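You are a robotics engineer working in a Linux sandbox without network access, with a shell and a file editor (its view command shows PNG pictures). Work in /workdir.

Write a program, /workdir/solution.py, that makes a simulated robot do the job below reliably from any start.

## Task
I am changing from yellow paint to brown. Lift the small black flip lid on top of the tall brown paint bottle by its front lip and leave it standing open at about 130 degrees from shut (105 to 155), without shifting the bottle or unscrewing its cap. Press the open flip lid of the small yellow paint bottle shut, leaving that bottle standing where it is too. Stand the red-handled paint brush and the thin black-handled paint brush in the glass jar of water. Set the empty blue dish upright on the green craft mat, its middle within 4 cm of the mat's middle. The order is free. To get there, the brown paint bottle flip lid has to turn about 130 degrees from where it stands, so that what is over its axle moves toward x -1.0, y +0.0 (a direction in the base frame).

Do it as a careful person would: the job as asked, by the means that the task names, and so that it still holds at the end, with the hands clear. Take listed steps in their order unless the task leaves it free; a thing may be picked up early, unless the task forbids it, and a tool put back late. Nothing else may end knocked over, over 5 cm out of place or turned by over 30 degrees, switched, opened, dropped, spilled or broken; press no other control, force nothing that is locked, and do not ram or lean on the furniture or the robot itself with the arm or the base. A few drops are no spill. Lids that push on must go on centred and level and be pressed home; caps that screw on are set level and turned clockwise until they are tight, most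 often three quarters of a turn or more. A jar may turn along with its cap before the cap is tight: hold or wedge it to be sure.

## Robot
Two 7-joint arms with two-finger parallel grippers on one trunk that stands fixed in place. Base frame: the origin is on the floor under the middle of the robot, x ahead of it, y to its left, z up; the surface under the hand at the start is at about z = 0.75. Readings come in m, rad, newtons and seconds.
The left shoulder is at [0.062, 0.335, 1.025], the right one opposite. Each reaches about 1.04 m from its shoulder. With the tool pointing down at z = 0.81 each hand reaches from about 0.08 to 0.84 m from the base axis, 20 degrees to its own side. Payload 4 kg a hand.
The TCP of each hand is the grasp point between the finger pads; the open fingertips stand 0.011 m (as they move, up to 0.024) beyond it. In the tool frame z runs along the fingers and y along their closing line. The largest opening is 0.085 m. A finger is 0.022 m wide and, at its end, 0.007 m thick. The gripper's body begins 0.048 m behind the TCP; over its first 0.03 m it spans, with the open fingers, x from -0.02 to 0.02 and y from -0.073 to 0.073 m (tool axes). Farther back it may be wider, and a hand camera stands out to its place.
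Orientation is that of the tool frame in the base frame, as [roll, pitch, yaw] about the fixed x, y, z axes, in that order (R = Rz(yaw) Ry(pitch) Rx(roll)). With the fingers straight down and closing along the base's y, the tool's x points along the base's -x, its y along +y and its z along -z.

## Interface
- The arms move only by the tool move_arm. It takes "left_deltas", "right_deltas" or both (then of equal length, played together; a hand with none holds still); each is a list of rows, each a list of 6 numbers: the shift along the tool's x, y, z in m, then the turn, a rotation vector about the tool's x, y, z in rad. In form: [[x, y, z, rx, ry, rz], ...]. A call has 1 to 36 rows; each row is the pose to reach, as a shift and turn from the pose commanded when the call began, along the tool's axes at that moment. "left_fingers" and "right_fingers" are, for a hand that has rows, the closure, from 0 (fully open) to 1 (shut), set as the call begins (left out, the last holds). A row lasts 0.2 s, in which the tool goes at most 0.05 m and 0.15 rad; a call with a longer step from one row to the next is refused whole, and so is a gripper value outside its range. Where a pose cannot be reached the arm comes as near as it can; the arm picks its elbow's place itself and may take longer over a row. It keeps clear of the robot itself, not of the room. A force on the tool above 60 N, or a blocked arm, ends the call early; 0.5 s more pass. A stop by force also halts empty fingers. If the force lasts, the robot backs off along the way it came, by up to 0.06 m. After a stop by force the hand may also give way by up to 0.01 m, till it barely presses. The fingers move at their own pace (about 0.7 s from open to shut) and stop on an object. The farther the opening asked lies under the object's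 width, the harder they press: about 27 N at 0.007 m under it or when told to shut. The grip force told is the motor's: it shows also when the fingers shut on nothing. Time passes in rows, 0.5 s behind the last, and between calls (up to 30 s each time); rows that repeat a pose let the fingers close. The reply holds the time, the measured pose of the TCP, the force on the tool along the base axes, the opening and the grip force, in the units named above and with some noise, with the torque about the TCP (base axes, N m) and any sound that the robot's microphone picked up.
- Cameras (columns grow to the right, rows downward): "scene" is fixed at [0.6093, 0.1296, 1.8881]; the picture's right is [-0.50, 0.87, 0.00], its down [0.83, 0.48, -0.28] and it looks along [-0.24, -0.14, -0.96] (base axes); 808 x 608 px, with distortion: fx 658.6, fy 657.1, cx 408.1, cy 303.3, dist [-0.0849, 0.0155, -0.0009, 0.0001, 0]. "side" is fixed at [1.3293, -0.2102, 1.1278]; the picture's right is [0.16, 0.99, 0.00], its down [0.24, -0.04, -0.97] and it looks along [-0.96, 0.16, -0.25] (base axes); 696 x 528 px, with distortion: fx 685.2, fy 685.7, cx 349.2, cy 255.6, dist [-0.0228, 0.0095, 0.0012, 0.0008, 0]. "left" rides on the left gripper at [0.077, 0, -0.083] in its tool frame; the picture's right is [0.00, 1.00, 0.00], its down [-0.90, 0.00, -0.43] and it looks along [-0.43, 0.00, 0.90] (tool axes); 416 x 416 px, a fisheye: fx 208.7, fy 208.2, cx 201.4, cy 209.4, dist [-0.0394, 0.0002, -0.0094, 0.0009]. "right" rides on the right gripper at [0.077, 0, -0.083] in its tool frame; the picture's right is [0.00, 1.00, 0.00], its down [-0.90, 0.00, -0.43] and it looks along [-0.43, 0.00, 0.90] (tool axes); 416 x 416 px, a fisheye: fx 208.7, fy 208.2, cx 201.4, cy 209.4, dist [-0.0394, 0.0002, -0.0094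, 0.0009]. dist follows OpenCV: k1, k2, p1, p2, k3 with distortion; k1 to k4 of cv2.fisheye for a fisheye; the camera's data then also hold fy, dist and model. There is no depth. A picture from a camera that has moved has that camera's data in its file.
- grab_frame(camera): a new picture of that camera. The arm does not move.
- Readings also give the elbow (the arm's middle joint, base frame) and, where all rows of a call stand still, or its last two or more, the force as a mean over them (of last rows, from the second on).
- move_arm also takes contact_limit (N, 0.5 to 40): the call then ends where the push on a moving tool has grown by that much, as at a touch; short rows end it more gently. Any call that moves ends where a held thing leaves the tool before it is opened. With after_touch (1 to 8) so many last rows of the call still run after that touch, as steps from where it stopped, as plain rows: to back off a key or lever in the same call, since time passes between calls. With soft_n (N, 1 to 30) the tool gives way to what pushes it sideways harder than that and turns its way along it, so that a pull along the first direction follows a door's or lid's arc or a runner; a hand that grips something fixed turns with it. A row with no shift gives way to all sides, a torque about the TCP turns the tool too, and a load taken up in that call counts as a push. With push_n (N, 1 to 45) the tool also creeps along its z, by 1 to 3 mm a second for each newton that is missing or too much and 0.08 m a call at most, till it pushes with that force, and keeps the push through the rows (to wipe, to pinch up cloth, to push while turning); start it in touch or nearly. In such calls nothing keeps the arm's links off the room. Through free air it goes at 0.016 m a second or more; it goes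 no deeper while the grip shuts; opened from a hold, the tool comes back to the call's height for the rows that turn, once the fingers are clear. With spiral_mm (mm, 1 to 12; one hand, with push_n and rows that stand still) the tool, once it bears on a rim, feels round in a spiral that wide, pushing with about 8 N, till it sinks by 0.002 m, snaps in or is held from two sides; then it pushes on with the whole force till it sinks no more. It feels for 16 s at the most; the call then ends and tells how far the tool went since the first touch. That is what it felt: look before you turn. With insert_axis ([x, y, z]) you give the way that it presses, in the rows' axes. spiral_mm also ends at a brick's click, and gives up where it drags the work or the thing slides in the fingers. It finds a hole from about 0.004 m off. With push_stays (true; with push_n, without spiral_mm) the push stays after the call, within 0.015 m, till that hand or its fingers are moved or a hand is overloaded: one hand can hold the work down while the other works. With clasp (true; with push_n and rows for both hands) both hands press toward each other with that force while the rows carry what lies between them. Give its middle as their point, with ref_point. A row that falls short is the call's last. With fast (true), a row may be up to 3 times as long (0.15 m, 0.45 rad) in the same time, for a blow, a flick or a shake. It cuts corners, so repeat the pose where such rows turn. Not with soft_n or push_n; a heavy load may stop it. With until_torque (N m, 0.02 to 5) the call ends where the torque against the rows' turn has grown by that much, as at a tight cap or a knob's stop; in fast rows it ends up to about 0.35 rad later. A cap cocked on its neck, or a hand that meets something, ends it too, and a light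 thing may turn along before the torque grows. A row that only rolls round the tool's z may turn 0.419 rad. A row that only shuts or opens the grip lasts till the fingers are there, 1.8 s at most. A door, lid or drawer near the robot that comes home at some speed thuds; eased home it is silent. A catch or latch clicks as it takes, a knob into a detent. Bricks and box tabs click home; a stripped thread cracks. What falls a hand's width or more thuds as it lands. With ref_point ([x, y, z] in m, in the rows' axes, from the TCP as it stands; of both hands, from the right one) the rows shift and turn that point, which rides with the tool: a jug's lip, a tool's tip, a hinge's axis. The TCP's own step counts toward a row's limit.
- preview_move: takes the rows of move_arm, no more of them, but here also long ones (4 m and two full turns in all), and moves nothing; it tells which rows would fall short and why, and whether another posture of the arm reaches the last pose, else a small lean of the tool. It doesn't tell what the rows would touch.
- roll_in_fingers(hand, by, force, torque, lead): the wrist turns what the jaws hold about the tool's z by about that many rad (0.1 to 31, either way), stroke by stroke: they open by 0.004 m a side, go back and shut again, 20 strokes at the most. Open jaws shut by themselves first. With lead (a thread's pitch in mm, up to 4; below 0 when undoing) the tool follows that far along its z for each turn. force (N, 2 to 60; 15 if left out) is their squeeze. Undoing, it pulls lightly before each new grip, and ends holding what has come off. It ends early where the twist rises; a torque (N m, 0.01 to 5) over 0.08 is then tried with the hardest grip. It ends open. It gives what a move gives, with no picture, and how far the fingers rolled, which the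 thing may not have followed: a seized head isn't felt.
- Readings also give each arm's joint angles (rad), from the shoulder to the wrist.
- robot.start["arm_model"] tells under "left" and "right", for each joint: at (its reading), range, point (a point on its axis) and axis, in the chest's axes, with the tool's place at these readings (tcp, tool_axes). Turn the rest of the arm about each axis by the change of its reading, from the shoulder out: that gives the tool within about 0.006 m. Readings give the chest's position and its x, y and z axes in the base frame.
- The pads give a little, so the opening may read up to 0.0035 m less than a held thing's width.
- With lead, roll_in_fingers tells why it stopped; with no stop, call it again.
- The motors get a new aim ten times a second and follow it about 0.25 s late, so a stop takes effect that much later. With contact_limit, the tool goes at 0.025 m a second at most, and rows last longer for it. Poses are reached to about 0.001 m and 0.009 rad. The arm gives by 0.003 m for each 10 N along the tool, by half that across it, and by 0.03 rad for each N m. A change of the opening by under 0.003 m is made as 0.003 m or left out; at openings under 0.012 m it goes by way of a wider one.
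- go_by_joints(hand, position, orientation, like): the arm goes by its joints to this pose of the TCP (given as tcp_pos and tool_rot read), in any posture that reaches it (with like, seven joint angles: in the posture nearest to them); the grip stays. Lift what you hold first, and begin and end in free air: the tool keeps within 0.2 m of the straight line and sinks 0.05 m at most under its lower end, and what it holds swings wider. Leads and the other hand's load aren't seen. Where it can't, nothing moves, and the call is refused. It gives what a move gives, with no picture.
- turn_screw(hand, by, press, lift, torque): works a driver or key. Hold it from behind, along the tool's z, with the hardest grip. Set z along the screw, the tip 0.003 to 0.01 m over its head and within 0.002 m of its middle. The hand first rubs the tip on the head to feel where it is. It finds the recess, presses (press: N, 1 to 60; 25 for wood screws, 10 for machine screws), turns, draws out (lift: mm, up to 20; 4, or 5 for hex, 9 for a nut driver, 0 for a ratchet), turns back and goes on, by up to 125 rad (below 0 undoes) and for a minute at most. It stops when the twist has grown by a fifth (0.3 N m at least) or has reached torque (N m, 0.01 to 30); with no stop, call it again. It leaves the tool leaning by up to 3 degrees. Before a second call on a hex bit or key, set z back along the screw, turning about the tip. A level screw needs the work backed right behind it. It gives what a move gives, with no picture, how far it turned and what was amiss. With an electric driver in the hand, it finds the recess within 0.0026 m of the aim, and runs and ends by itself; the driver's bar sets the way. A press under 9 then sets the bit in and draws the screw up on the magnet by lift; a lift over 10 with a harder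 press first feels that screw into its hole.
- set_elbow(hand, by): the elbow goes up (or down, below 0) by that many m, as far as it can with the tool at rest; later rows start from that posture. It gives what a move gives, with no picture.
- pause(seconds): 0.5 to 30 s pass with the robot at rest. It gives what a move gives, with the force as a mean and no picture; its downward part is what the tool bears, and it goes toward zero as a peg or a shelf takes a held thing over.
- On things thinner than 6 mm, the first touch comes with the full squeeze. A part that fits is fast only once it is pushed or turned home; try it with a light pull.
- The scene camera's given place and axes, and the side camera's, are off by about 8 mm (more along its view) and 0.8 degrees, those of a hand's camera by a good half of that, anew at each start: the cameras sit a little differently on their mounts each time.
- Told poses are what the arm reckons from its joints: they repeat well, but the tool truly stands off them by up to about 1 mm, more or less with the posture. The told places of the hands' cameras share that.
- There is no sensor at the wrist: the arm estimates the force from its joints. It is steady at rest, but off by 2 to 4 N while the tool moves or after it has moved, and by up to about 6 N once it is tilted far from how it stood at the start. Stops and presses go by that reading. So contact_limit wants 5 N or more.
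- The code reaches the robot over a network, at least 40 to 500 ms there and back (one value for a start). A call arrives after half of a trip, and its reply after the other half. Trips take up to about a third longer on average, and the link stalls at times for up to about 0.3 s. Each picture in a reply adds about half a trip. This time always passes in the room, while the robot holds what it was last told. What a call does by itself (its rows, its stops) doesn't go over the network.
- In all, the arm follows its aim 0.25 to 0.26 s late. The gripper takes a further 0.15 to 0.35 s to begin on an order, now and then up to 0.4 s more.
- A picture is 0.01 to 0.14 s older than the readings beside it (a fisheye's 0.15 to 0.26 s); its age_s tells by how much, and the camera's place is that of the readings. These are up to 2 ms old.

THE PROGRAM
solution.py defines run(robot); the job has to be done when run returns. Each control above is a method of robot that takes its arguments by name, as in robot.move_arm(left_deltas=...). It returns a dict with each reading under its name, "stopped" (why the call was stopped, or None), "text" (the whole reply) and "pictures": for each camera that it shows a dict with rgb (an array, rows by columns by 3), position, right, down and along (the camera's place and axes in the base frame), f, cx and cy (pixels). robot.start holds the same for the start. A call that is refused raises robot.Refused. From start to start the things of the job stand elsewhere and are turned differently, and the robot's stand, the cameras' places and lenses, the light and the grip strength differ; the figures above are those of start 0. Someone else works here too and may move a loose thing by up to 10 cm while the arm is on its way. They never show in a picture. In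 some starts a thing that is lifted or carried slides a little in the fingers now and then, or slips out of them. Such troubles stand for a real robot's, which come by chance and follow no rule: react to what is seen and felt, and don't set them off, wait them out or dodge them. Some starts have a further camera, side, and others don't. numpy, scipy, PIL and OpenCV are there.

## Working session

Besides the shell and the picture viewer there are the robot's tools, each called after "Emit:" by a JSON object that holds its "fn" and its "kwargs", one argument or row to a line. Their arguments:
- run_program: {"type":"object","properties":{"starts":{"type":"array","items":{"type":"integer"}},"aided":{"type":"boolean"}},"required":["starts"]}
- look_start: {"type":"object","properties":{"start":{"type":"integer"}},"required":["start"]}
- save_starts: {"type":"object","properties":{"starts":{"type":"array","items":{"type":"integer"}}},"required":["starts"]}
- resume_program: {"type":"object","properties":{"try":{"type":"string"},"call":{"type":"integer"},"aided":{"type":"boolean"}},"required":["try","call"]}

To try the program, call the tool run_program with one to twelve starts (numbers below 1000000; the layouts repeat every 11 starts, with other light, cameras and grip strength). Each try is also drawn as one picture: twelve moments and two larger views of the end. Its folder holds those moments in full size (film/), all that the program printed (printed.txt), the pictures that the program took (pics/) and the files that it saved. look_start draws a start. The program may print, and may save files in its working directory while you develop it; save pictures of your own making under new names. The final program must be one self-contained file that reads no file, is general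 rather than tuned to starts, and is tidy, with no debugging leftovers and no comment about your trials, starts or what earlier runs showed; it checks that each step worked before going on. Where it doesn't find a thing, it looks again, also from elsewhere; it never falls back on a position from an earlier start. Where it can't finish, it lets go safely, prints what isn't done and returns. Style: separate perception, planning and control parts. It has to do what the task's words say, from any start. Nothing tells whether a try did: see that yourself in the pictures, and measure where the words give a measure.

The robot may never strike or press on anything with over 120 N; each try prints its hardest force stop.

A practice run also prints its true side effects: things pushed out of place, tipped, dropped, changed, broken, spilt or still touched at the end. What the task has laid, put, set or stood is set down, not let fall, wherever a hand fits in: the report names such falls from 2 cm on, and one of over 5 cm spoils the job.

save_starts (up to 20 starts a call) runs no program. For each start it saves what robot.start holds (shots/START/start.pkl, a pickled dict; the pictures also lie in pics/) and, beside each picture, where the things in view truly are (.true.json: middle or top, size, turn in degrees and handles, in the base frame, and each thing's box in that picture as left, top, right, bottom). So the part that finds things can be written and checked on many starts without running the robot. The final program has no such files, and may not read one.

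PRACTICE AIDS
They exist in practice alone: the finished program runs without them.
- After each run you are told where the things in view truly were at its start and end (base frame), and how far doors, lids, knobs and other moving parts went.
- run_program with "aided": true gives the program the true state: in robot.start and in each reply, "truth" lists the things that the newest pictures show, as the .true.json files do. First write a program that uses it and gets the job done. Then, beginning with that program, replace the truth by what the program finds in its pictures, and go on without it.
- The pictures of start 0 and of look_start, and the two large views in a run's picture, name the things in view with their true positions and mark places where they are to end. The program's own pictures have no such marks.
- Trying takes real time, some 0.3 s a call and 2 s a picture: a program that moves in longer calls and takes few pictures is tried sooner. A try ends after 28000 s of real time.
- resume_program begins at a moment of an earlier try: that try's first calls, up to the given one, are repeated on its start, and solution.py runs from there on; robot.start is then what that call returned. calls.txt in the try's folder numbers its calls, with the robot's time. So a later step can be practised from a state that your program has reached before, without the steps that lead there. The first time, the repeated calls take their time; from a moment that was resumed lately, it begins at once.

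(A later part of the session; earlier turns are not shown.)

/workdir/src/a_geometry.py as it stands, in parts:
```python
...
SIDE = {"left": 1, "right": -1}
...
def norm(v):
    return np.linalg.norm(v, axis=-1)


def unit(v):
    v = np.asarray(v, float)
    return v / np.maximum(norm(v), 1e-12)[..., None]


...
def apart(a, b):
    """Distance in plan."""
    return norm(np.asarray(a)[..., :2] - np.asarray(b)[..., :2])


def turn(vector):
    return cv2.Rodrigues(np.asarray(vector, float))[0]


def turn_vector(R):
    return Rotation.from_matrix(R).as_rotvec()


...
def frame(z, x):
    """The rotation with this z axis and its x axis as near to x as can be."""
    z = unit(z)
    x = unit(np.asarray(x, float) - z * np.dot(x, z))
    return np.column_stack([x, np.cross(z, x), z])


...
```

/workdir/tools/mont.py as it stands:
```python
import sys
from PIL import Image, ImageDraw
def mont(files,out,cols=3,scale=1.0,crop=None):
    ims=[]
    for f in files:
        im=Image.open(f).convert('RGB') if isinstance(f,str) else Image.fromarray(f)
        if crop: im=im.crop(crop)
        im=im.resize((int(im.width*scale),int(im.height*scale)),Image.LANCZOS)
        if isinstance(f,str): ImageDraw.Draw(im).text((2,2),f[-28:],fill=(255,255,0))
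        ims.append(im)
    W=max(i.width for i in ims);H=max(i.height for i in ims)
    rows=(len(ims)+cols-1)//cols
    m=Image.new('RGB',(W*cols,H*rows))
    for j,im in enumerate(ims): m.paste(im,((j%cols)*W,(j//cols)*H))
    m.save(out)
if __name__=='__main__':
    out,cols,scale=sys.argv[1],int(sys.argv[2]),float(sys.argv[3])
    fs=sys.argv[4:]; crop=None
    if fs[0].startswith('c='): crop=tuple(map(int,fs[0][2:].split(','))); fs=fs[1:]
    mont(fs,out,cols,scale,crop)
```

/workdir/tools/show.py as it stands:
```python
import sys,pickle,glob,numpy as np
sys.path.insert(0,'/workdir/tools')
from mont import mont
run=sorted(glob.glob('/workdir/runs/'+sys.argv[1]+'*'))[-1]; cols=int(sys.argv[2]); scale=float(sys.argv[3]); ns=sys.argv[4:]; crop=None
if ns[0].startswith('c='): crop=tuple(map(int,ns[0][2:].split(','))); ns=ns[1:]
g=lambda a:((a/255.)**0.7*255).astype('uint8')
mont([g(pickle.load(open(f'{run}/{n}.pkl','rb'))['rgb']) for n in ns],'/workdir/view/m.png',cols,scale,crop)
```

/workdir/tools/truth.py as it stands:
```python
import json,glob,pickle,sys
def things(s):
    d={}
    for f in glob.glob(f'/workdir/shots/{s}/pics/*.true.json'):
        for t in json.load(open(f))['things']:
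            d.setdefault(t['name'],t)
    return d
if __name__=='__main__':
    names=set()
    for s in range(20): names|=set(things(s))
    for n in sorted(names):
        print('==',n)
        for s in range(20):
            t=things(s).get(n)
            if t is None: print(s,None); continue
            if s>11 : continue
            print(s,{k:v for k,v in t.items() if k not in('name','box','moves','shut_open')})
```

```bash
cd /workdir; head -30 runs/010_start38/log.txt | cut -c1-150; grep -c OUT runs/010*/log.txt
```

```text
jump right [ 0.25 -0.62  1.08] err [0.2 0.1 0.4] 0.002 q [-1.   0.1 -0.   1.7  0.   1.4  1.2] dt 5.0 real 4.3 
jump left [0.39 0.42 1.04] err [ 0.  -0.   0.5] 0.001 q [-0.6 -0.1  0.   2.1  2.7 -0.9 -0.2] dt 10.3 real 8.7 
jump left [0.38 0.16 1.06] err [-0.  -0.2  0.2] 0.005 q [ 0.5 -0.  -0.3  1.9  0.4  1.1  1.5] dt 7.8 real 4.5 
jump left [0.5  0.12 1.07] err [ 0.2 -0.1  0.4] 0.004 q [ 0.6  0.6 -0.   1.1  0.4  1.7  0.9] dt 3.2 real 1.5 
jump left [0.45 0.31 1.03] err [-0.1  0.2  0.1] 0.004 q [ 0.1  0.2  0.   1.7 -0.   1.3  1.2] dt 2.6 real 1.2 
jump left [0.61 0.18 1.03] err [ 0.3  0.1 -0.4] 0.004 q [ 0.3  0.7  0.   1.  -0.   1.5  0.3] dt 3.8 real 2.1 
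jump left [0.64 0.35 1.03] err [-0.2  0.7  0.2] 0.008 q [-0.   0.7  0.   0.9 -0.   1.5 -0.1] dt 2.2 real 1.2 
jump left [0.51 0.28 1.03] err [ 0.2 -0.7  0.6] 0.004 q [ 0.1  0.1  0.   1.9 -0.2  0.8 -0.9] dt 3.5 real 1.9 
jump left [0.45 0.5  1.01] err [-0.3  0.2 -0. ] 0.006 q [-0.7  0.5 -0.   1.4 -0.3  1.5  1.5] dt 8.2 real 3.5 
go left [0.56 0.17 0.96] err [-1.6 -1.  -0.1] 0.006 q [ 0.2  0.6 -0.1  1.3  0.1  1.2  0.9] dt 3.1 real 1.5 
go left [0.63 0.12 0.96] err [-0.1  0.3 -0.4] 0.006 q [ 0.3  0.8 -0.1  1.   0.1  1.4  0.8] dt 1.8 real 1.0 
go left [0.49 0.12 0.96] err [0.1 0.2 0.5] 0.004 q [ 0.4  0.5 -0.1  1.5  0.1  1.2  0.7] dt 1.9 real 1.1 
go left [0.56 0.23 0.96] err [-0.8  0.2 -0.6] 0.005 q [ 0.1  0.5 -0.1  1.4  0.1  1.2  1. ] dt 1.9 real 1.1 
go left [0.56 0.23 1.01] err [ 0.4 -0.5  0.8] 0.002 q [ 0.1  0.5 -0.1  1.3  0.1  1.3  1. ] dt 1.5 real 0.6 
jump left [0.25 0.62 1.08] err [-0.5  0.   0. ] 0.003 q [-0.9  0.1  0.1  1.7 -0.   1.4  1.2] dt 3.8 real 2.3 
jump right [ 0.39 -0.42  1.04] err [ 0.3 -0.1  0.6] 0.004 q [-0.6 -0.1 -0.   2.1  2.7 -0.9 -0.2] dt 11.7 real 5.8 
jump right [ 0.38 -0.16  1.06] err [0.2 0.3 0.2] 0.001 q [ 0.3  0.  -0.5  1.9  0.4  1.1  1.5] dt 8.4 real 4.0 
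jump right [ 0.5  -0.12  1.07] err [-0.2  0.  -0.6] 0.003 q [ 0.6  0.6 -0.   1.1  0.4  1.7  0.9] dt 3.1 real 1.5 
jump right [ 0.45 -0.31  1.03] err [-0.5 -0.6 -0.1] 0.004 q [ 0.1  0.2  0.   1.7 -0.   1.2  1.2] dt 2.7 real 1.4 
jump right [ 0.61 -0.18  1.03] err [ 0.3  0.3 -0.2] 0.004 q [ 0.3  0.7  0.   1.  -0.   1.5  0.3] dt 3.8 real 2.3 
jump right [ 0.64 -0.35  1.03] err [-0.1 -0.9 -0.3] 0.004 q [-0.   0.7 -0.   0.9  0.   1.5 -0.1] dt 2.3 real 1.4 
jump right [ 0.51 -0.28  1.03] err [-0.2  0.2 -0.1] 0.004 q [ 0.   0.1  0.   1.9 -0.2  0.8 -0.9] dt 3.5 real 2.2 
jump right [ 0.45 -0.5   1.01] err [-0.3 -0.3 -0.2] 0.006 q [-0.7  0.5 -0.   1.4 -0.3  1.5  1.5] dt 8.3 real 5.0 
go right [ 0.44 -0.27  0.96] err [-0.8  0.5 -0.4] 0.006 q [-0.   0.3 -0.2  1.8  0.1  1.   1. ] dt 2.3 real 1.1 
go right [ 0.51 -0.22  0.96] err [-0.1 -0.  -0.4] 0.004 q [ 0.1  0.5 -0.2  1.6  0.1  1.1  0.9] dt 1.7 real 0.9 
go right [ 0.37 -0.22  0.96] err [-0.2 -1.5  0.8] 0.006 q [ 0.1  0.2 -0.3  2.   0.1  1.   0.8] dt 1.9 real 0.9 
go right [ 0.44 -0.33  0.96] err [-0.4 -0.4 -0.8] 0.004 q [-0.1  0.3 -0.2  1.8  0.   1.   1.2] dt 1.9 real 1.3 
go right [ 0.49 -0.41  0.96] err [0.5 0.7 0. ] 0.006 q [-0.3  0.4 -0.1  1.7  0.   1.1  1.4] dt 1.7 real 1.1 
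go right [ 0.56 -0.36  0.96] err [ 0.2  0.8 -0.5] 0.006 q [-0.1  0.5 -0.1  1.4  0.   1.2  1.2] dt 1.7 real 1.1 
go right [ 0.42 -0.36  0.96] err [-0.8 -0.6  0.3] 0.007 q [-0.2  0.2 -0.1  1.9  0.   1.   1.3] dt 2.0 real 1.3 
runs/010_start33/log.txt:0
runs/010_start36/log.txt:0
runs/010_start38/log.txt:0
runs/010_start41/log.txt:0
```

```bash
cd /workdir; ls src runs; cat > src/b_view.py <<'E'
# ======================================================================================
# Perception
# ======================================================================================

CAMERA = np.array([0.077, 0.0, -0.083])
TABLE_COLOUR = np.array([140.0, 112.0, 92.0])
LUMA = np.array([0.3, 0.55, 0.15], np.float32)


class Lens:
    """What is learnt of a hand's camera: how it truly sits on its mount, and its colour cast."""

    def __init__(self):
        self.mount = np.eye(4)
        self.gain = np.ones(3)


class View:
    """A picture from a hand's fisheye camera."""

    def __init__(self, picture, lens, hand):
        self.raw = np.asarray(picture["rgb"], np.float32)
        self.told = pose(picture["position"], frame(picture["along"], picture["right"]))
        self.focal = np.array([picture["f"], picture.get("fy", picture["f"])])
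        self.middle = np.array([picture["cx"], picture["cy"]])
        self.bend = np.array(picture["dist"][:4], float)
        self.lens, self.hand = lens, hand

    @property
    def pose(self):
        return self.told @ self.lens.mount

    @property
    def eye(self):
        return self.pose[:3, 3]

    def local(self, points):
        return (np.asarray(points) - self.eye) @ self.pose[:3, :3]

    def project(self, points):
        local = self.local(points)
        off = np.hypot(local[..., 0], local[..., 1])
        angle = np.arctan2(off, local[..., 2])
        square, k = angle * angle, self.bend
        bent = angle * (1 + square * (k[0] + square * (k[1] + square * (k[2] + square * k[3]))))
        return local[..., :2] * (bent / np.maximum(off, 1e-9))[..., None] * self.focal + self.middle

    def shows(self, pixels):
        """Whether pixels lie in the image circle and above the gripper."""
        across, down = np.moveaxis(pixels - self.middle, -1, 0) / self.focal[0]
        inside = (pixels.min(-1) > 2) & (pixels[..., 0] < self.raw.shape[1] - 3)
        return inside & (np.hypot(across, down) < 0.98) & (down < 0.11)

    def sample(self, points):
        """Colours where the points appear, and whether each of them does."""
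        pixels = self.project(points).astype(np.float32)
        flat = pixels.reshape(-1, pixels.shape[-2] if pixels.ndim > 1 else 1, 2)
        colours = cv2.remap(self.raw, flat, None, cv2.INTER_LINEAR).reshape(*pixels.shape[:-1], 3)
        return colours * self.lens.gain.astype(np.float32), self.shows(pixels)


class Plan:
    """A level grid; rows run along y and columns along x."""

    def __init__(self, centre, reach, cell):
        self.cell = cell
        half = np.ceil(np.broadcast_to(reach, 2) / cell)
        self.corner = np.asarray(centre)[:2] - half * cell
        self.shape = tuple((2 * half[::-1] + 1).astype(int))

    def point(self, row, column, z):
        row, column, z = np.broadcast_arrays(row, column, z)
        return np.stack([self.corner[0] + column * self.cell, self.corner[1] + row * self.cell, z], -1)

    def points(self, z):
        return self.point(*np.indices(self.shape), z)

    def read(self, image, points, outside=0):
        column, row = np.moveaxis((np.asarray(points)[..., :2] - self.corner) / self.cell, -1, 0)
        return ndimage.map_coordinates(image.astype(np.float32), [row, column], order=1, cval=outside)


def blur(image, sigma):
    return cv2.GaussianBlur(np.asarray(image, np.float32), (0, 0), sigma)


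def shrink(mask, cells):
    return cv2.distanceTransform(mask.astype(np.uint8), cv2.DIST_L2, 3) > cells


def matched_points(views, table):
    """The same spots in pairs of views, as (view, view, spot in the one's axes, in the other's)."""
    plan = Plan((0.55, 0.0), (0.42, 0.7), 0.0015)
    floor, patterns, masks = plan.points(table), [], []
    for view in views:
        colours, seen = view.sample(floor)
        grey = np.log(colours @ LUMA + 10)
        patterns.append(np.clip(128 + 250 * (blur(grey, 0.8) - blur(grey, 5)), 0, 255).astype(np.uint8))
        masks.append(shrink(seen & (apart(floor, view.eye) < 0.3), 10))
    matches = []
    for a, b in itertools.combinations(range(len(views)), 2):
        shared = (masks[a] & masks[b]).astype(np.uint8)
        here = cv2.goodFeaturesToTrack(patterns[a], 120, 0.03, 7, mask=shared, blockSize=7)
        if here is None:
            continue
        there = cv2.calcOpticalFlowPyrLK(patterns[a], patterns[b], here, None, winSize=(15, 15), maxLevel=3)[0]
        for p, q in zip(here[:, 0], there[:, 0]):
            if not (0 < q[0] < plan.shape[1] - 1 and 0 < q[1] < plan.shape[0] - 1):
                continue
            pair = [cv2.getRectSubPix(patterns[i], (15, 15), (float(c[0]), float(c[1]))) for i, c in ((a, p), (b, q))]
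            if cv2.matchTemplate(*pair, cv2.TM_CCOEFF_NORMED)[0, 0] > 0.9:
                matches.append((a, b, views[a].local(plan.point(p[1], p[0], table)),
                                views[b].local(plan.point(q[1], q[0], table))))
    return [np.array(column) for column in zip(*matches)]


def calibrate(views, table):
    """Sets the lenses so that the views agree with each other; returns the table's height."""
    lenses = list({id(view.lens): view.lens for view in views}.values())
    guess = np.zeros(6 * len(lenses) + 1)

    def misfit(values, a, b, rays_a, rays_b):
        for lens, v in zip(lenses, values[:-1].reshape(-1, 6)):
            lens.mount = pose(v[:3], turn(v[3:]))
        poses = np.array([view.pose for view in views])
        ends = []
        for index, rays in ((a, rays_a), (b, rays_b)):
            eye, ray = poses[index, :3, 3], np.einsum("nij,nj->ni", poses[index, :3, :3], rays)
            ends.append(eye + ray * ((table + values[-1] - eye[:, 2]) / ray[:, 2])[:, None])
        gap, base = ends[0] - ends[1], unit(poses[a, :3, 3] - poses[b, :3, 3])
        return gap[:, :2], base

    return misfit


E
cat > tools/dev.py <<'E'
import pickle,glob,sys,time,os
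os.chdir('/workdir')
for f in sorted(glob.glob('/workdir/src/[a-c]_*.py')): exec(compile(open(f).read(),f,'exec'))
sys.path.insert(0,'/workdir/tools')
from mont import mont
from truth import things as _things
np.set_printoptions(precision=4,suppress=True,linewidth=170)
def load(run):
    d=pickle.load(open(glob.glob(f'/workdir/runs/{run}*')[0]+'/data.pkl','rb')); L={h:Lens() for h in SIDE}; V=[]
    for s in d['shots']:
        v=View(s,L[s['hand']],s['hand']); v.tag=s['tag']; v.T=s['T']; v.truth=s.get('truth',d['truth']); V.append(v)
    return V,L,d['truth']
RUNS=['010_start33','010_start36','010_start38','010_start41','009_start22','009_start30']
def u8(a): return np.clip(a,0,255).astype(np.uint8)
E
cat > /tmp/t.py <<'E'
exec(open('/workdir/tools/dev.py').read())
for run in RUNS:
    V,L,tr=load(run); S=[v for v in V if v.tag=='survey']; t0=time.time()
    lenses=[L['left'],L['right']]; x=np.zeros(13); table=0.75
    for it in range(2):
        a,b,ra,rb=matched_points(S,table+x[12]*0)
        def tri(x):
            for l,v in zip(lenses,x[:12].reshape(-1,6)): l.mount=pose(v[:3],turn(v[3:]))
            P=np.array([v.pose for v in S]); ea,eb=P[a,:3,3],P[b,:3,3]
            da=unit(np.einsum('nij,nj->ni',P[a,:3,:3],ra)); db=unit(np.einsum('nij,nj->ni',P[b,:3,:3],rb))
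            n=np.cross(da,db); s=norm(n); n/=s[:,None]
            skew=((eb-ea)*n).sum(1); ta=(np.cross(eb-ea,db)*n).sum(1)/s
            return skew,ea+da*ta[:,None],s
        r=least_squares(lambda x:np.r_[tri(x)[0]/0.0004,x[:12]/np.tile([.01,.01,.01,.02,.02,.02],2),x[12]],x,loss='soft_l1' if it==0 else 'cauchy',x_scale=0.001); x=r.x
        sk,p,s=tri(x); z=p[s>0.3,2]
        J=r.jac; sd=np.sqrt(np.diag(np.linalg.inv(J.T@J)))
    print(run,len(a),'mad %.2f'%(np.median(abs(sk))*1000),(x[:12]*1000).round(1),'z',np.percentile(z,[5,10,25,50,75]),'%.1fs'%(time.time()-t0))
    for h in SIDE:
        m=np.array([v.hand==h for v in S]); k=m[a]&m[b]&(s>0.3); hh,e=np.histogram(p[k,2],np.arange(0.7445,0.762,0.001)); print('   ',h,hh)
print('sd',(sd*1000).round(2))
E
python3 /tmp/t.py
```

```text
runs:
002_start0
003_start0
004_start0
005_start0
006_start0
007_start0
008_start0
008_start11
009_start22
009_start25
009_start30
010_start33
010_start36
010_start38
010_start41

src:
a_geometry.py
kin.py
010_start33 2762 mad 0.44 [ -3.9   5.    3.1  16.5   1.1  -0.9   1.2  -1.2   1.8  -6.5   6.8 -11.6] z [0.75   0.7509 0.7523 0.7541 0.7564] 5.9s
    left [  0   0   0   9  19  78 139 256 251 362 281 160  66  56  43  65  23]
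    right [ 1  1  1  3  5 12 18 48 58 69 44 41 47 29 12 11 13]
010_start36 2549 mad 0.48 [ 1.1  1.4 -0.8  0.9 -5.6 -0.4  3.7 -4.7  1.   5.1 15.7  0.2] z [0.7477 0.7489 0.7506 0.7541 0.7576] 5.7s
    left [  5  13  67 110 131 188 283 119  88  75 219 157  75  31  41  54  27]
    right [ 0  2  0  1  2  8 21  8 14 39 33 33 17 14  8  3  2]
010_start38 2755 mad 0.38 [ 8.2  5.2 -2.9 -4.4  4.1 -0.7 -1.5  1.1 -1.3  1.   4.8 -3.5] z [0.7494 0.7501 0.7515 0.755  0.7577] 6.0s
    left [  0   3   3  26 100 190 294 209  57 103 392 179  62  45  62  61  23]
    right [ 0  0  0  1  1  5  5 19 22 27 24 66 71 42 39 13 15]
010_start41 2795 mad 0.65 [ 4.2  4.8 -0.6  9.  -0.  -4.5  2.3 -2.2  1.2  5.5  1.  -6.8] z [0.7498 0.7507 0.7531 0.7565 0.7598] 6.5s
    left [  8   5   5  13  40  86 112 129  80  60  94 239 201 202 137 140  81]
    right [ 0  4  2  2  7 26 30 27 35 53 48 48 34 15  9  6  8]
009_start22 3809 mad 0.36 [-4.4 -2.2 -6.3  4.   6.7 -1.   2.1  0.6 10.2  6.2 -2.7 -3. ] z [0.749  0.7499 0.7514 0.7535 0.7551] 6.0s
    left [  2   3   5  22  61 168 165 141 267 322 160  61  34  48  56  30   5]
    right [12  8  9  4  1  5  0  3  2  2  1  0  0  2  2  0  0]
009_start30 2979 mad 0.32 [-0.5 -1.5 -3.6  2.9  5.5 -0.1  2.3 -2.4 -0.3  7.4 -1.9  7.4] z [0.7501 0.7509 0.7518 0.7547 0.7566] 6.2s
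    left [  1   0   2   5  29  81 190 398  83 195 385 178  36  27  55  66  23]
    right [ 1  1  0  4  7 12 23 15 25 68 80 52 43 35 10  3  8]
sd [   0.13    0.15    0.11    0.42    0.29    0.17    0.17    0.23    0.18    0.67    0.4     0.26 1000.  ]
```

```bash
cd /workdir; cat > /tmp/t.py <<'E'
exec(open('/workdir/tools/dev.py').read())
ims=[]
for run in RUNS[:3]:
    V,L,tr=load(run)
    for v in V:
        if v.tag in('brown paint bottle','yellow paint bottle cap'):
            c=np.array(tr[v.tag if 'cap' in v.tag else v.tag+' cap']['centre'])+[0,0,0.007]; u,w=v.project(c).astype(int); R=45
            ims.append(cv2.resize(u8((v.raw[w-R:w+R,u-R:u+R]/255)**0.7*255),(220,220),interpolation=cv2.INTER_CUBIC))
mont(ims,'view/m.png',8)
E
python3 /tmp/t.py; python3 tools/show.py 005 4 1.0 r0 r4 r8 r10 >/dev/null; cp view/m.png view/m2.png; python3 /tmp/t.py
```

```text
Traceback (most recent call last):
  File "/tmp/t.py", line 8, in <module>
    ims.append(cv2.resize(u8((v.raw[w-R:w+R,u-R:u+R]/255)**0.7*255),(220,220),interpolation=cv2.INTER_CUBIC))
               ~~~~~~~~~~^^^^^^^^^^^^^^^^^^^^^^^^^^^^^^^^^^^^^^^^^^^^^^^^^^^^^^^^^^^^^^^^^^^^^^^^^^^^^^^^^^^
cv2.error: OpenCV(4.12.0) /io/opencv/modules/imgproc/src/resize.cpp:4208: error: (-215:Assertion failed) !ssize.empty() in function 'resize'

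Traceback (most recent call last):
  File "/tmp/t.py", line 8, in <module>
    ims.append(cv2.resize(u8((v.raw[w-R:w+R,u-R:u+R]/255)**0.7*255),(220,220),interpolation=cv2.INTER_CUBIC))
               ~~~~~~~~~~^^^^^^^^^^^^^^^^^^^^^^^^^^^^^^^^^^^^^^^^^^^^^^^^^^^^^^^^^^^^^^^^^^^^^^^^^^^^^^^^^^^
cv2.error: OpenCV(4.12.0) /io/opencv/modules/imgproc/src/resize.cpp:4208: error: (-215:Assertion failed) !ssize.empty() in function 'resize'
```

View /workdir/view/m.png

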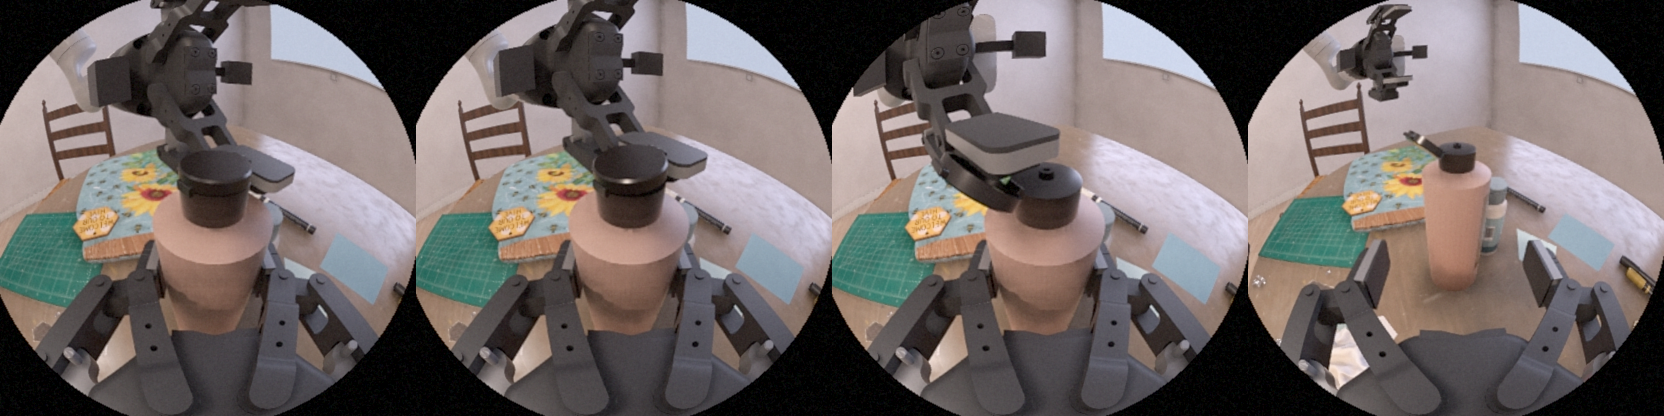

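View /workdir/view/m2.png

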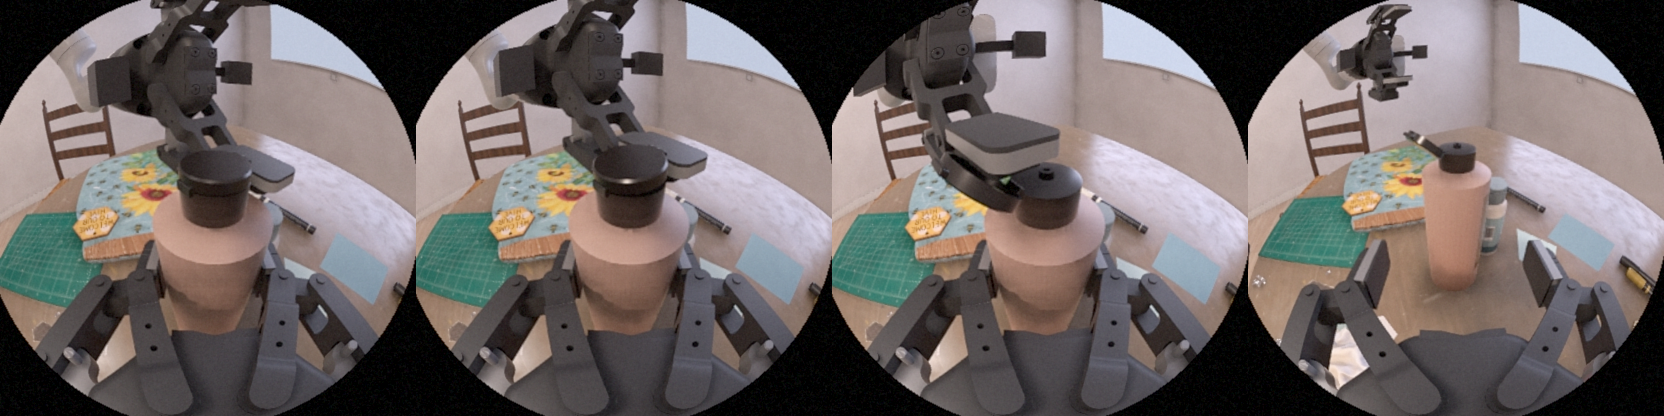

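```bash
cd /workdir; cat > /tmp/t.py <<'E'
exec(open('/workdir/tools/dev.py').read())
ims=[]
for run in RUNS[:3]:
    V,L,tr=load(run)
    for v in V:
        if v.tag in('brown paint bottle','yellow paint bottle cap'):
            c=np.array(tr[v.tag if 'cap' in v.tag else v.tag+' cap']['centre'])+[0,0,0.007]; u,w=v.project(c)
            ims.append(cv2.resize(u8((cv2.getRectSubPix(v.raw,(90,90),(u,w))/255)**0.7*255),(220,220),interpolation=cv2.INTER_CUBIC))
mont(ims,'view/m.png',8)
E
python3 /tmp/t.py
```

```text
(no output)
```

View /workdir/view/m.png

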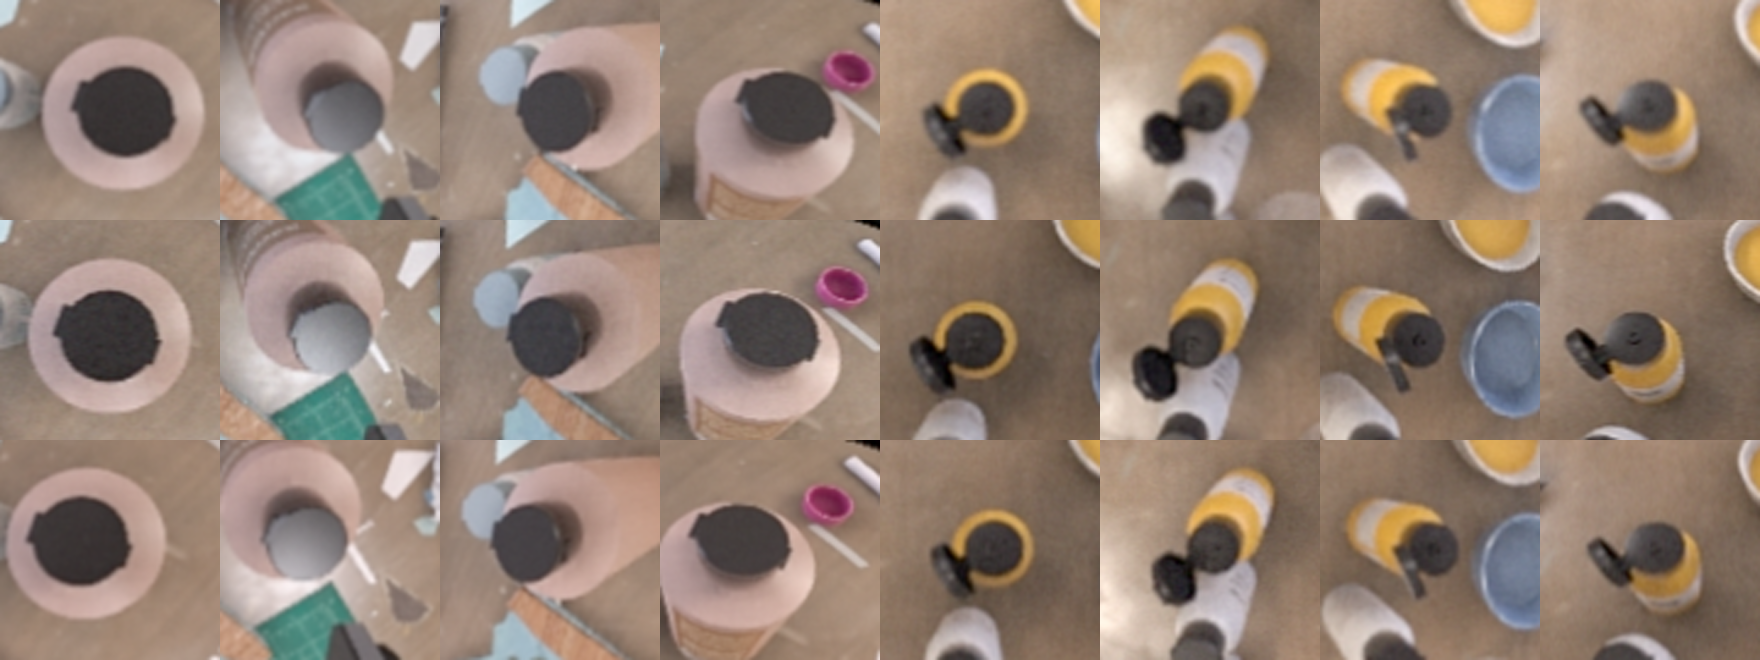

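```bash
cd /workdir; python3 - <<'E'
s=open('src/b_view.py').read()
s=s[:s.index('def matched_points')]
s=s.replace('''        self.lens, self.hand = lens, hand
''','''        self.lens, self.hand = lens, hand
        self.nudge = np.eye(4)
''').replace("return self.told @ self.lens.mount","return self.told @ self.lens.mount @ self.nudge")
s+='''def fused(views, points, within=0.33):
    """The median colour that the nearer views give each point, and how many of them show it."""
    stack = []
    for view in views:
        colours, seen = view.sample(points)
        stack.append(np.where((seen & (apart(points, view.eye) < within))[..., None], colours, np.inf))
    stack = np.sort(stack, 0)
    count = np.isfinite(stack[..., :1]).sum(0, keepdims=True)
    middle = sum(np.take_along_axis(stack, np.maximum(i, 0), 0)[0] for i in ((count - 1) // 2, count // 2)) / 2
    return np.where(count[0] > 0, middle, TABLE_COLOUR).astype(np.float32), count[0, ..., 0]


def matched_rays(views, table):
    """Spots that two views share, as columns: view, other view, the ray in the one's axes, in the other's."""
    plan = Plan(*WORKSPACE, 0.0015)
    floor, patterns, masks = plan.points(table), [], []
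    for view in views:
        colours, seen = view.sample(floor)
        grey = np.log(colours @ LUMA + 10)
        patterns.append((128 + 127 * np.tanh(4 * (blur(grey, 0.8) - blur(grey, 5)))).astype(np.uint8))
        masks.append(shrink(seen & (apart(floor, view.eye) < 0.33), 9))
    matches = []
    for a, b in itertools.combinations(range(len(views)), 2):
        shared = (masks[a] & masks[b]).astype(np.uint8)
        here = cv2.goodFeaturesToTrack(patterns[a], 150, 0.02, 8, mask=shared, blockSize=7)
        if here is None:
            continue
        there = cv2.calcOpticalFlowPyrLK(patterns[a], patterns[b], here, None, winSize=(15, 15), maxLevel=2)[0]
        for p, q in zip(here[:, 0].tolist(), there[:, 0].tolist()):
            if not (0 < q[0] < plan.shape[1] - 1 and 0 < q[1] < plan.shape[0] - 1):
                continue
            ends = ((a, p), (b, q))
            patches = [cv2.getRectSubPix(patterns[i], (15, 15), spot) for i, spot in ends]
            if cv2.matchTemplate(*patches, cv2.TM_CCOEFF_NORMED)[0, 0] > 0.85:
                matches.append((a, b, *[unit(views[i].local(plan.point(spot[1], spot[0], table))) for i, spot in ends]))
    return [np.array(column) for column in zip(*matches)]


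def calibrate(views, table):
    """Sets the lenses so that the views agree with each other; returns the table's height."""
    lenses = list(dict.fromkeys(view.lens for view in views))
    spread = np.r_[np.tile([0.006] * 3 + [0.01] * 3, len(lenses)), np.tile([0.0005] * 3 + [0.001] * 3, len(views))]

    def crossings(values, a, b, rays_a, rays_b):
        changes = [pose(v[:3], turn(v[3:])) for v in (values * spread).reshape(-1, 6)]
        for lens, change in zip(lenses, changes):
            lens.mount = change
        for view, change in zip(views, changes[len(lenses):]):
            view.nudge = change
        poses = np.array([view.pose for view in views])
        one, other = (np.einsum("nij,nj->ni", poses[i, :3, :3], rays) for i, rays in ((a, rays_a), (b, rays_b)))
        base, normal = poses[b, :3, 3] - poses[a, :3, 3], np.cross(one, other)
        sine = norm(normal) + 1e-6
        depth = (np.cross(base, other) * normal).sum(1) / sine ** 2
        return (base * normal).sum(1) / sine, poses[a, 2, 3] + one[:, 2] * depth, sine

    def misfit(values, matches, scale):
        miss = crossings(values, *matches)[0] / scale
        return np.r_[0.5 * np.sign(miss) * np.sqrt(np.log1p(miss ** 2)), values]

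    values = np.zeros(len(spread))
    for scale in (0.001, 0.0003):
        matches = matched_rays(views, table)
        if not matches:
            return table
        values = least_squares(misfit, values, args=(matches, scale), max_nfev=12).x
        miss, heights, sine = crossings(values, *matches)
        heights = heights[(sine > 0.25) & (np.abs(miss) < 2 * scale) & (np.abs(heights - table) < 0.03)]
        if len(heights) > 50:
            table = float(np.percentile(heights, 10))
    return table


def balance(views, table):
    """Sets each lens's gain so that the table has its usual colour."""
    points = Plan((0.55, 0.0), (0.25, 0.35), 0.005).points(table)
    for lens in dict.fromkeys(view.lens for view in views):
        lens.gain = np.ones(3)
        colours, count = fused([view for view in views if view.lens is lens], points, 0.4)
        colours = np.log(colours[count > 1] + 1)
        commonest = np.median(colours, 0)
        for width in (0.3, 0.2, 0.12, 0.12):
            commonest = np.average(colours, 0, np.exp(-(norm(colours - commonest) / width) ** 2) + 1e-12)
        lens.gain = TABLE_COLOUR / np.exp(commonest)


'''
s=s.replace("TABLE_COLOUR =","WORKSPACE = (0.55, 0.0), (0.42, 0.68)\nTABLE_COLOUR =")
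open('src/b_view.py','w').write(s)
E
cat >> tools/dev.py <<'E'
def prep(run,fresh=False):
    f=f'/tmp/cal_{run}.pkl'; V,L,tr=load(run); S=[v for v in V if v.tag=='survey']
    if fresh or not os.path.exists(f):
        tb=calibrate(S,0.75); balance(S,tb); pickle.dump((tb,{h:(l.mount,l.gain) for h,l in L.items()},[v.nudge for v in S]),open(f,'wb'))
    tb,ls,ns=pickle.load(open(f,'rb'))
    for h in L: L[h].mount,L[h].gain=ls[h]
    for v,n in zip(S,ns): v.nudge=n
    return V,S,L,tr,tb
def top(im): return np.ascontiguousarray(u8(im).swapaxes(0,1))
E
cat > /tmp/t.py <<'E'
exec(open('/workdir/tools/dev.py').read())
ims=[]
for run in RUNS:
    t0=time.time(); V,S,L,tr,tb=prep(run,True)
    print(run,'%.4f'%tb,[ (np.r_[l.mount[:3,3],turn_vector(l.mount[:3,:3])]*1000).round(1).tolist() for l in L.values()],[l.gain.round(2).tolist() for l in L.values()],'%.1fs'%(time.time()-t0))
    if run in RUNS[:2]: ims.append(top(fused(S,Plan((0.58,-0.05),(0.33,0.6),0.001).points(tb+0.003))[0]))
mont(ims,'view/m.png',1)
E
python3 /tmp/t.py
```

```text
010_start33 0.7517 [[-4.4, 3.3, -0.4, 9.6, 2.4, 0.4], [1.1, -1.0, 0.2, -7.6, 6.2, -10.2]] [[1.02, 0.99, 0.97], [0.88, 0.89, 0.9]] 12.0s
010_start36 0.7501 [[1.5, 0.3, -1.5, -2.9, -6.6, -0.1], [3.1, -4.7, 1.4, 4.5, 17.1, 0.1]] [[1.09, 1.04, 1.01], [1.17, 1.19, 1.21]] 10.3s
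010_start38 0.7511 [[8.1, 5.4, -3.1, -4.5, 4.2, -0.5], [-2.2, 0.8, -1.3, 0.4, 6.3, -3.0]] [[0.99, 1.0, 0.99], [1.08, 1.11, 1.13]] 11.3s
010_start41 0.7503 [[2.0, 0.5, 1.3, 0.3, 2.8, 1.8], [1.5, -1.9, 0.0, 5.2, 2.6, -6.3]] [[1.19, 1.24, 1.28], [1.04, 1.06, 1.1]] 16.3s
009_start22 0.7509 [[-4.0, -3.6, -6.7, -0.6, 5.7, -1.3], [2.5, 2.3, 6.0, 4.8, -6.4, -5.2]] [[1.22, 1.15, 1.07], [1.32, 1.26, 1.19]] 15.9s
009_start30 0.7513 [[-0.4, -1.7, -3.8, 1.5, 5.4, 1.7], [2.2, -2.5, -0.7, 6.9, -1.6, 6.8]] [[0.92, 0.91, 0.9], [0.98, 0.97, 0.95]] 13.7s
```

View /workdir/view/m.png

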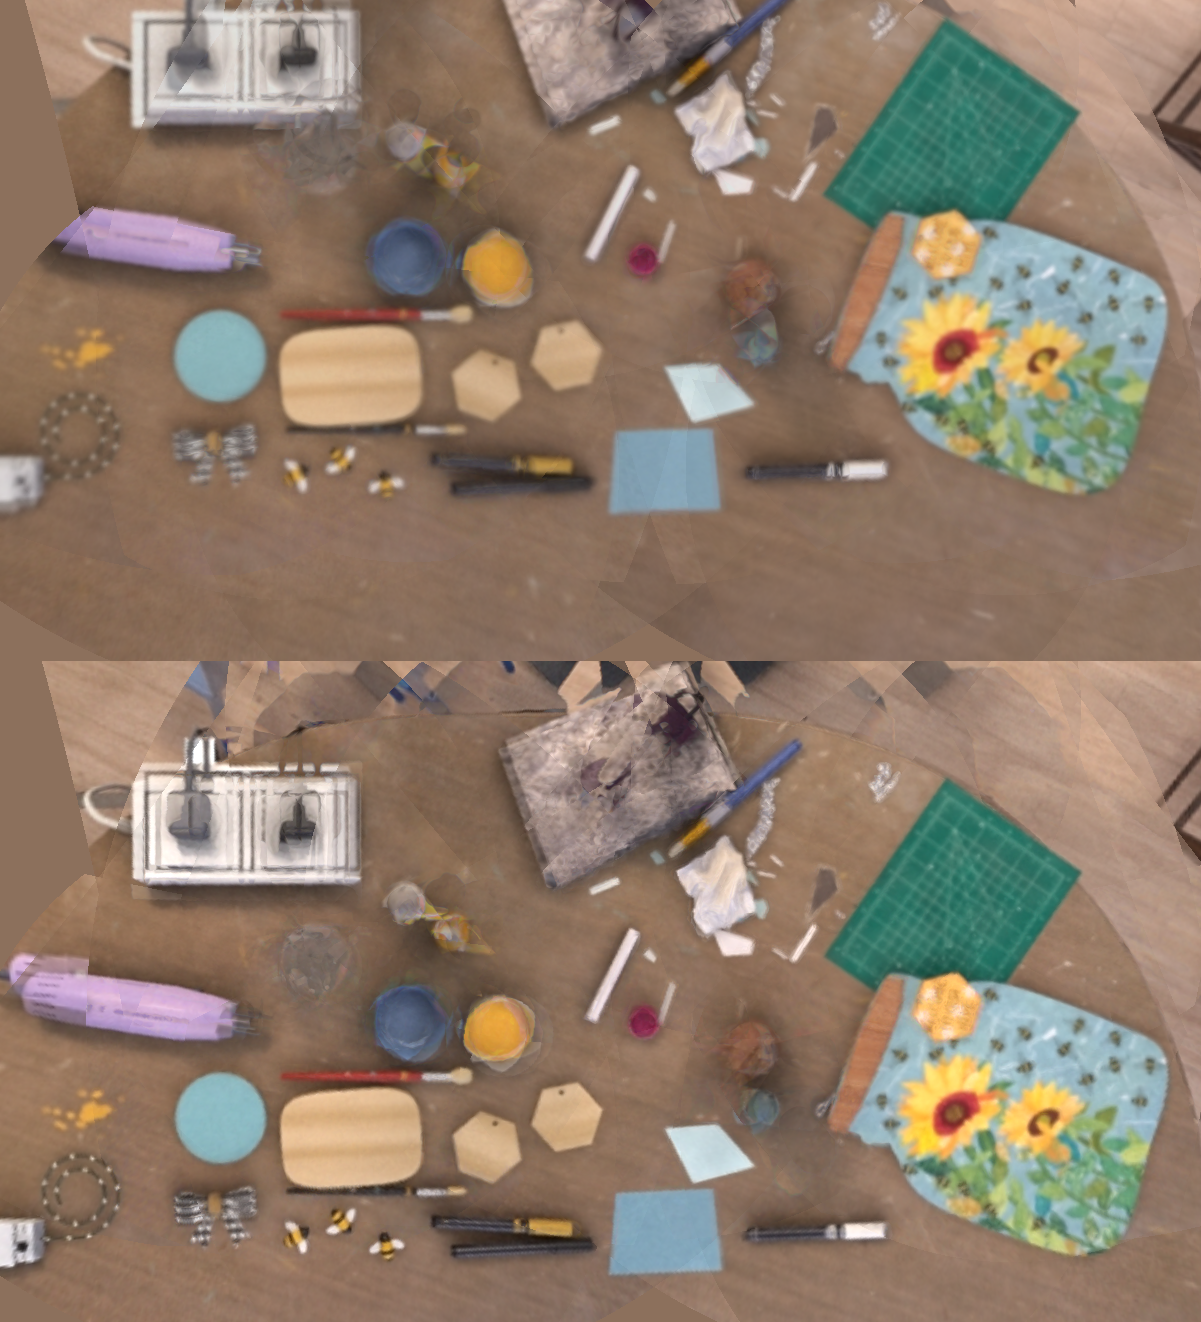

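```bash
cd /workdir; cat > /tmp/t.py <<'E'
exec(open('/workdir/tools/dev.py').read())
def bare(colours):
    """How far colours are from the table's, in light or shade; below 1 is taken for table."""
    ratio = np.log((colours + 8) / (TABLE_COLOUR + 8)).astype(np.float32)
    light = ratio.mean(-1)
    return np.maximum(norm(ratio - light[..., None]) / 0.09, np.maximum(light / 0.25, -light / 0.5))
def relief(views, table):
    plan = Plan(*WORKSPACE, 0.004); levels = np.arange(0.002, 0.18, 0.006); costs=[]; looks=[]; counts=[]
    for level in levels:
        points = plan.points(table + level).astype(np.float32)
        stack, seen = map(np.array, zip(*[view.sample(points) for view in views]))
        seen &= np.array([apart(points, view.eye) < 0.38 for view in views])
        count = seen.sum(0)
        srt=np.sort(np.where(seen[...,None],stack,np.inf),0); mid=np.take_along_axis(srt,(count//2)[None,...,None],0)[0]; mid=np.where(count[...,None]>0,mid,TABLE_COLOUR)
        a=np.log(stack+20)-np.log(mid+20); d=np.minimum(norm(a)/0.45,1)
        cost=((d*seen).sum(0)+1.0)/np.maximum(count,1)
        costs.append(np.minimum(cost,1)); looks.append(bare(mid)); counts.append(count)
    return plan,levels,np.array(costs),np.array(looks),np.array(counts)
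for run in RUNS[:4]:
    V,S,L,tr,tb=prep(run); t0=time.time(); r=relief(S,tb); print(time.time()-t0); pickle.dump(r[1:],open(f'/tmp/rel_{run}.pkl','wb'))
E
python3 /tmp/t.py; cat > /tmp/t2.py <<'E'
exec(open('/workdir/tools/dev.py').read())
ims=[]
for run in RUNS[:4]:
    levels,costs,looks,counts=pickle.load(open(f'/tmp/rel_{run}.pkl','rb'))
    c=np.array([blur(x,1.5) for x in costs])+levels[:,None,None]*0.3
    c=np.where((looks>1)&(counts>=3),c,np.where(levels[:,None,None]<0.01,c,9)); k=c.argmin(0); g=c[:2].min(0)-c.min(0)
    H=np.where((g>0.03)&(c.min(0)<0.55),levels[k],0); H=ndimage.median_filter(H,3)
    ims.append(cv2.resize(top(cv2.applyColorMap(u8(H/0.18*255),cv2.COLORMAP_TURBO)[...,::-1]),None,fx=2.4,fy=2.4,interpolation=0))
mont(ims,'view/m.png',2)
E
python3 /tmp/t2.py
```

```text
7.695832252502441
7.709218978881836
7.3526647090911865
7.712400674819946
```

View /workdir/view/m.png

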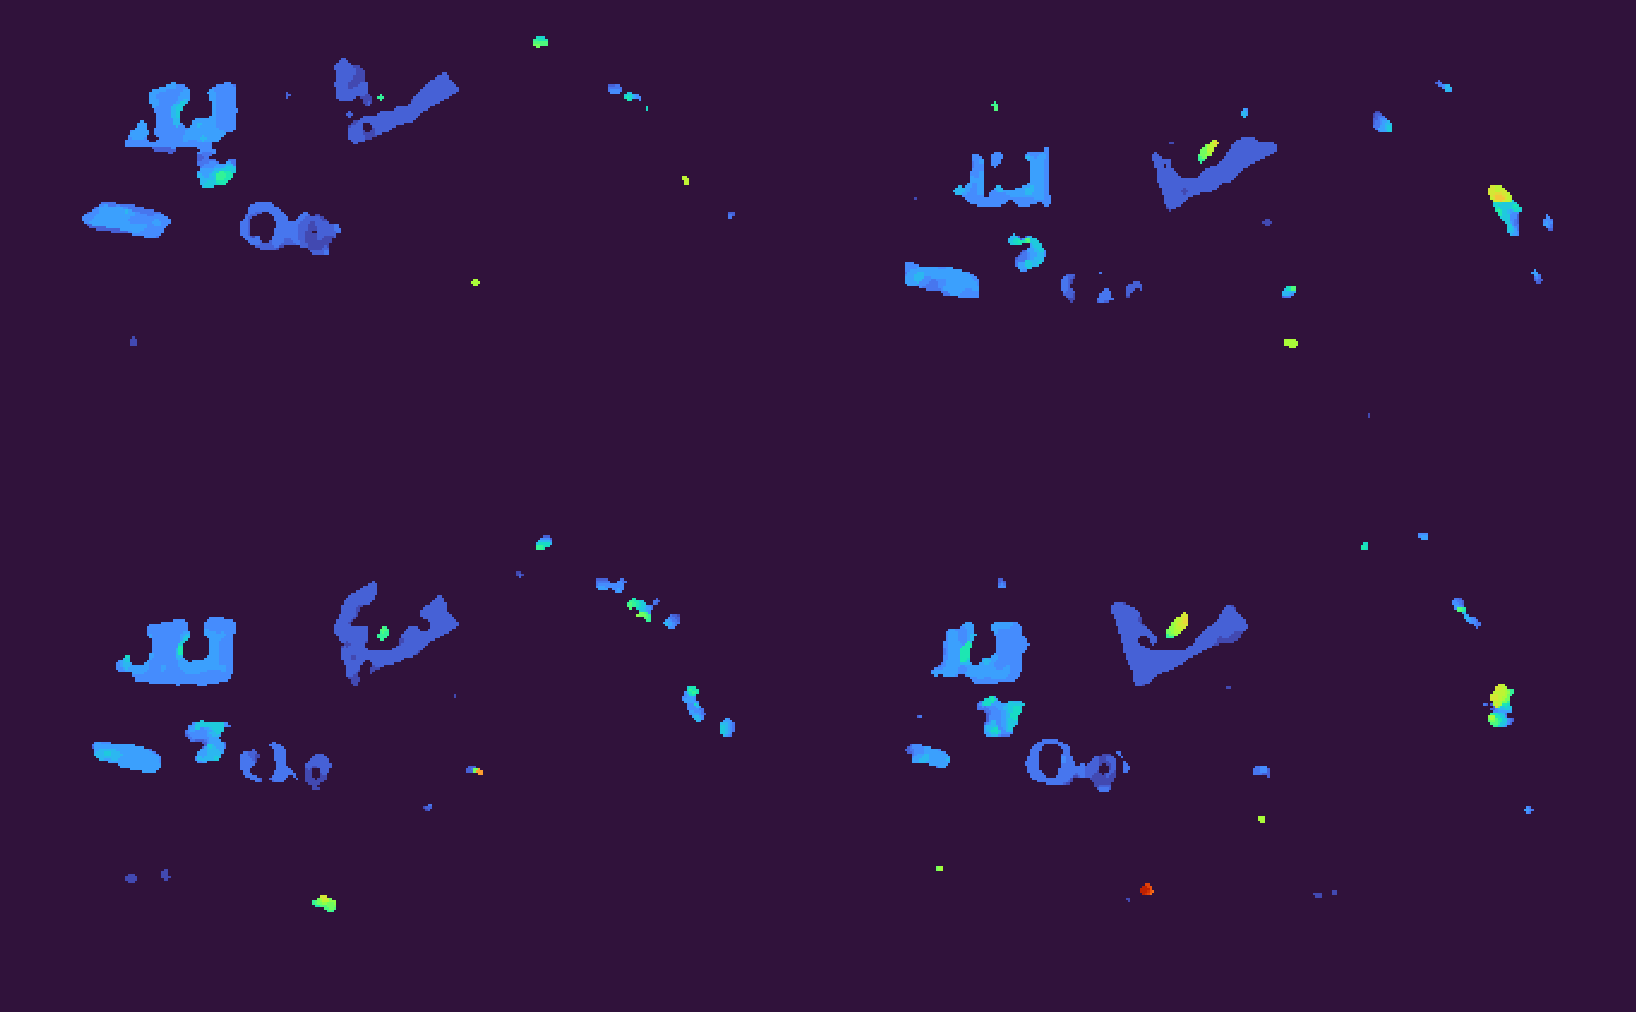

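```bash
cd /workdir; cat > /tmp/t.py <<'E'
exec(open('/workdir/tools/dev.py').read())
def foreign(colours):
    ratio = np.log((colours + 8) / (TABLE_COLOUR + 8)).astype(np.float32)
    light = ratio.mean(-1)
    return np.maximum(norm(ratio - light[..., None]) / 0.09, np.maximum(light / 0.25, -light / 0.5))
def relief(views, table):
    fine = Plan(WORKSPACE[0], np.add(WORKSPACE[1],0.1), 0.002); floor=fine.points(table+0.002)
    flat,count=fused(views,floor,0.4); lf=np.log(flat+20)
    diffs=[];seens=[]
    for v in views:
        c,seen=v.sample(floor); d=norm(blur(np.log(c+20)-lf,0.8))/0.3; diffs.append(d); seens.append(seen&(apart(floor,v.eye)<0.55))
    diffs,seens=np.array(diffs),np.array(seens)
    near=seens&np.array([apart(floor,v.eye)<0.4 for v in views])
    odd=(np.minimum(diffs,1)*near).sum(0)/np.maximum(near.sum(0),1)
    f=foreign(flat)
    plan = Plan(*WORKSPACE, 0.004); levels = np.arange(0.012, 0.18, 0.006); vol=[]
    for level in levels:
        P=plan.points(table+level); votes=[]
        for v,d,s in zip(views,diffs,seens):
            hit=v.eye+(P-v.eye)*((v.eye[2]-table-0.002)/(v.eye[2]-table-level))
            m=((hit[...,:2]-fine.corner)/fine.cell).astype(np.float32)
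            votes.append(cv2.remap(np.where(s,d,9).astype(np.float32),m,None,cv2.INTER_NEAREST,borderValue=9))
        votes=np.sort(votes,0); n=(votes<9).sum(0)
        vol.append(np.where(n>=4,np.take_along_axis(votes,(n//5)[None],0)[0],0))
    return levels,np.array(vol),odd,f
ims=[]
cm=lambda a:top(cv2.applyColorMap(u8(a*255),cv2.COLORMAP_TURBO)[...,::-1])
for run in RUNS[:4]:
    V,S,L,tr,tb=prep(run); t0=time.time(); levels,vol,odd,f=relief(S,tb); print(time.time()-t0)
    H=((vol>0.9)*levels[:,None,None]).max(0)
    ims.append(cv2.resize(cm(H/0.18),None,fx=2.4,fy=2.4,interpolation=0))
    if run in RUNS[:2]: ims.append(cm(odd*(f>1))[50:-50,50:-50])
mont(ims,'view/m.png',2)
E
python3 /tmp/t.py
```

```text
4.6050333976745605
4.740990877151489
4.26715874671936
4.114493370056152
```

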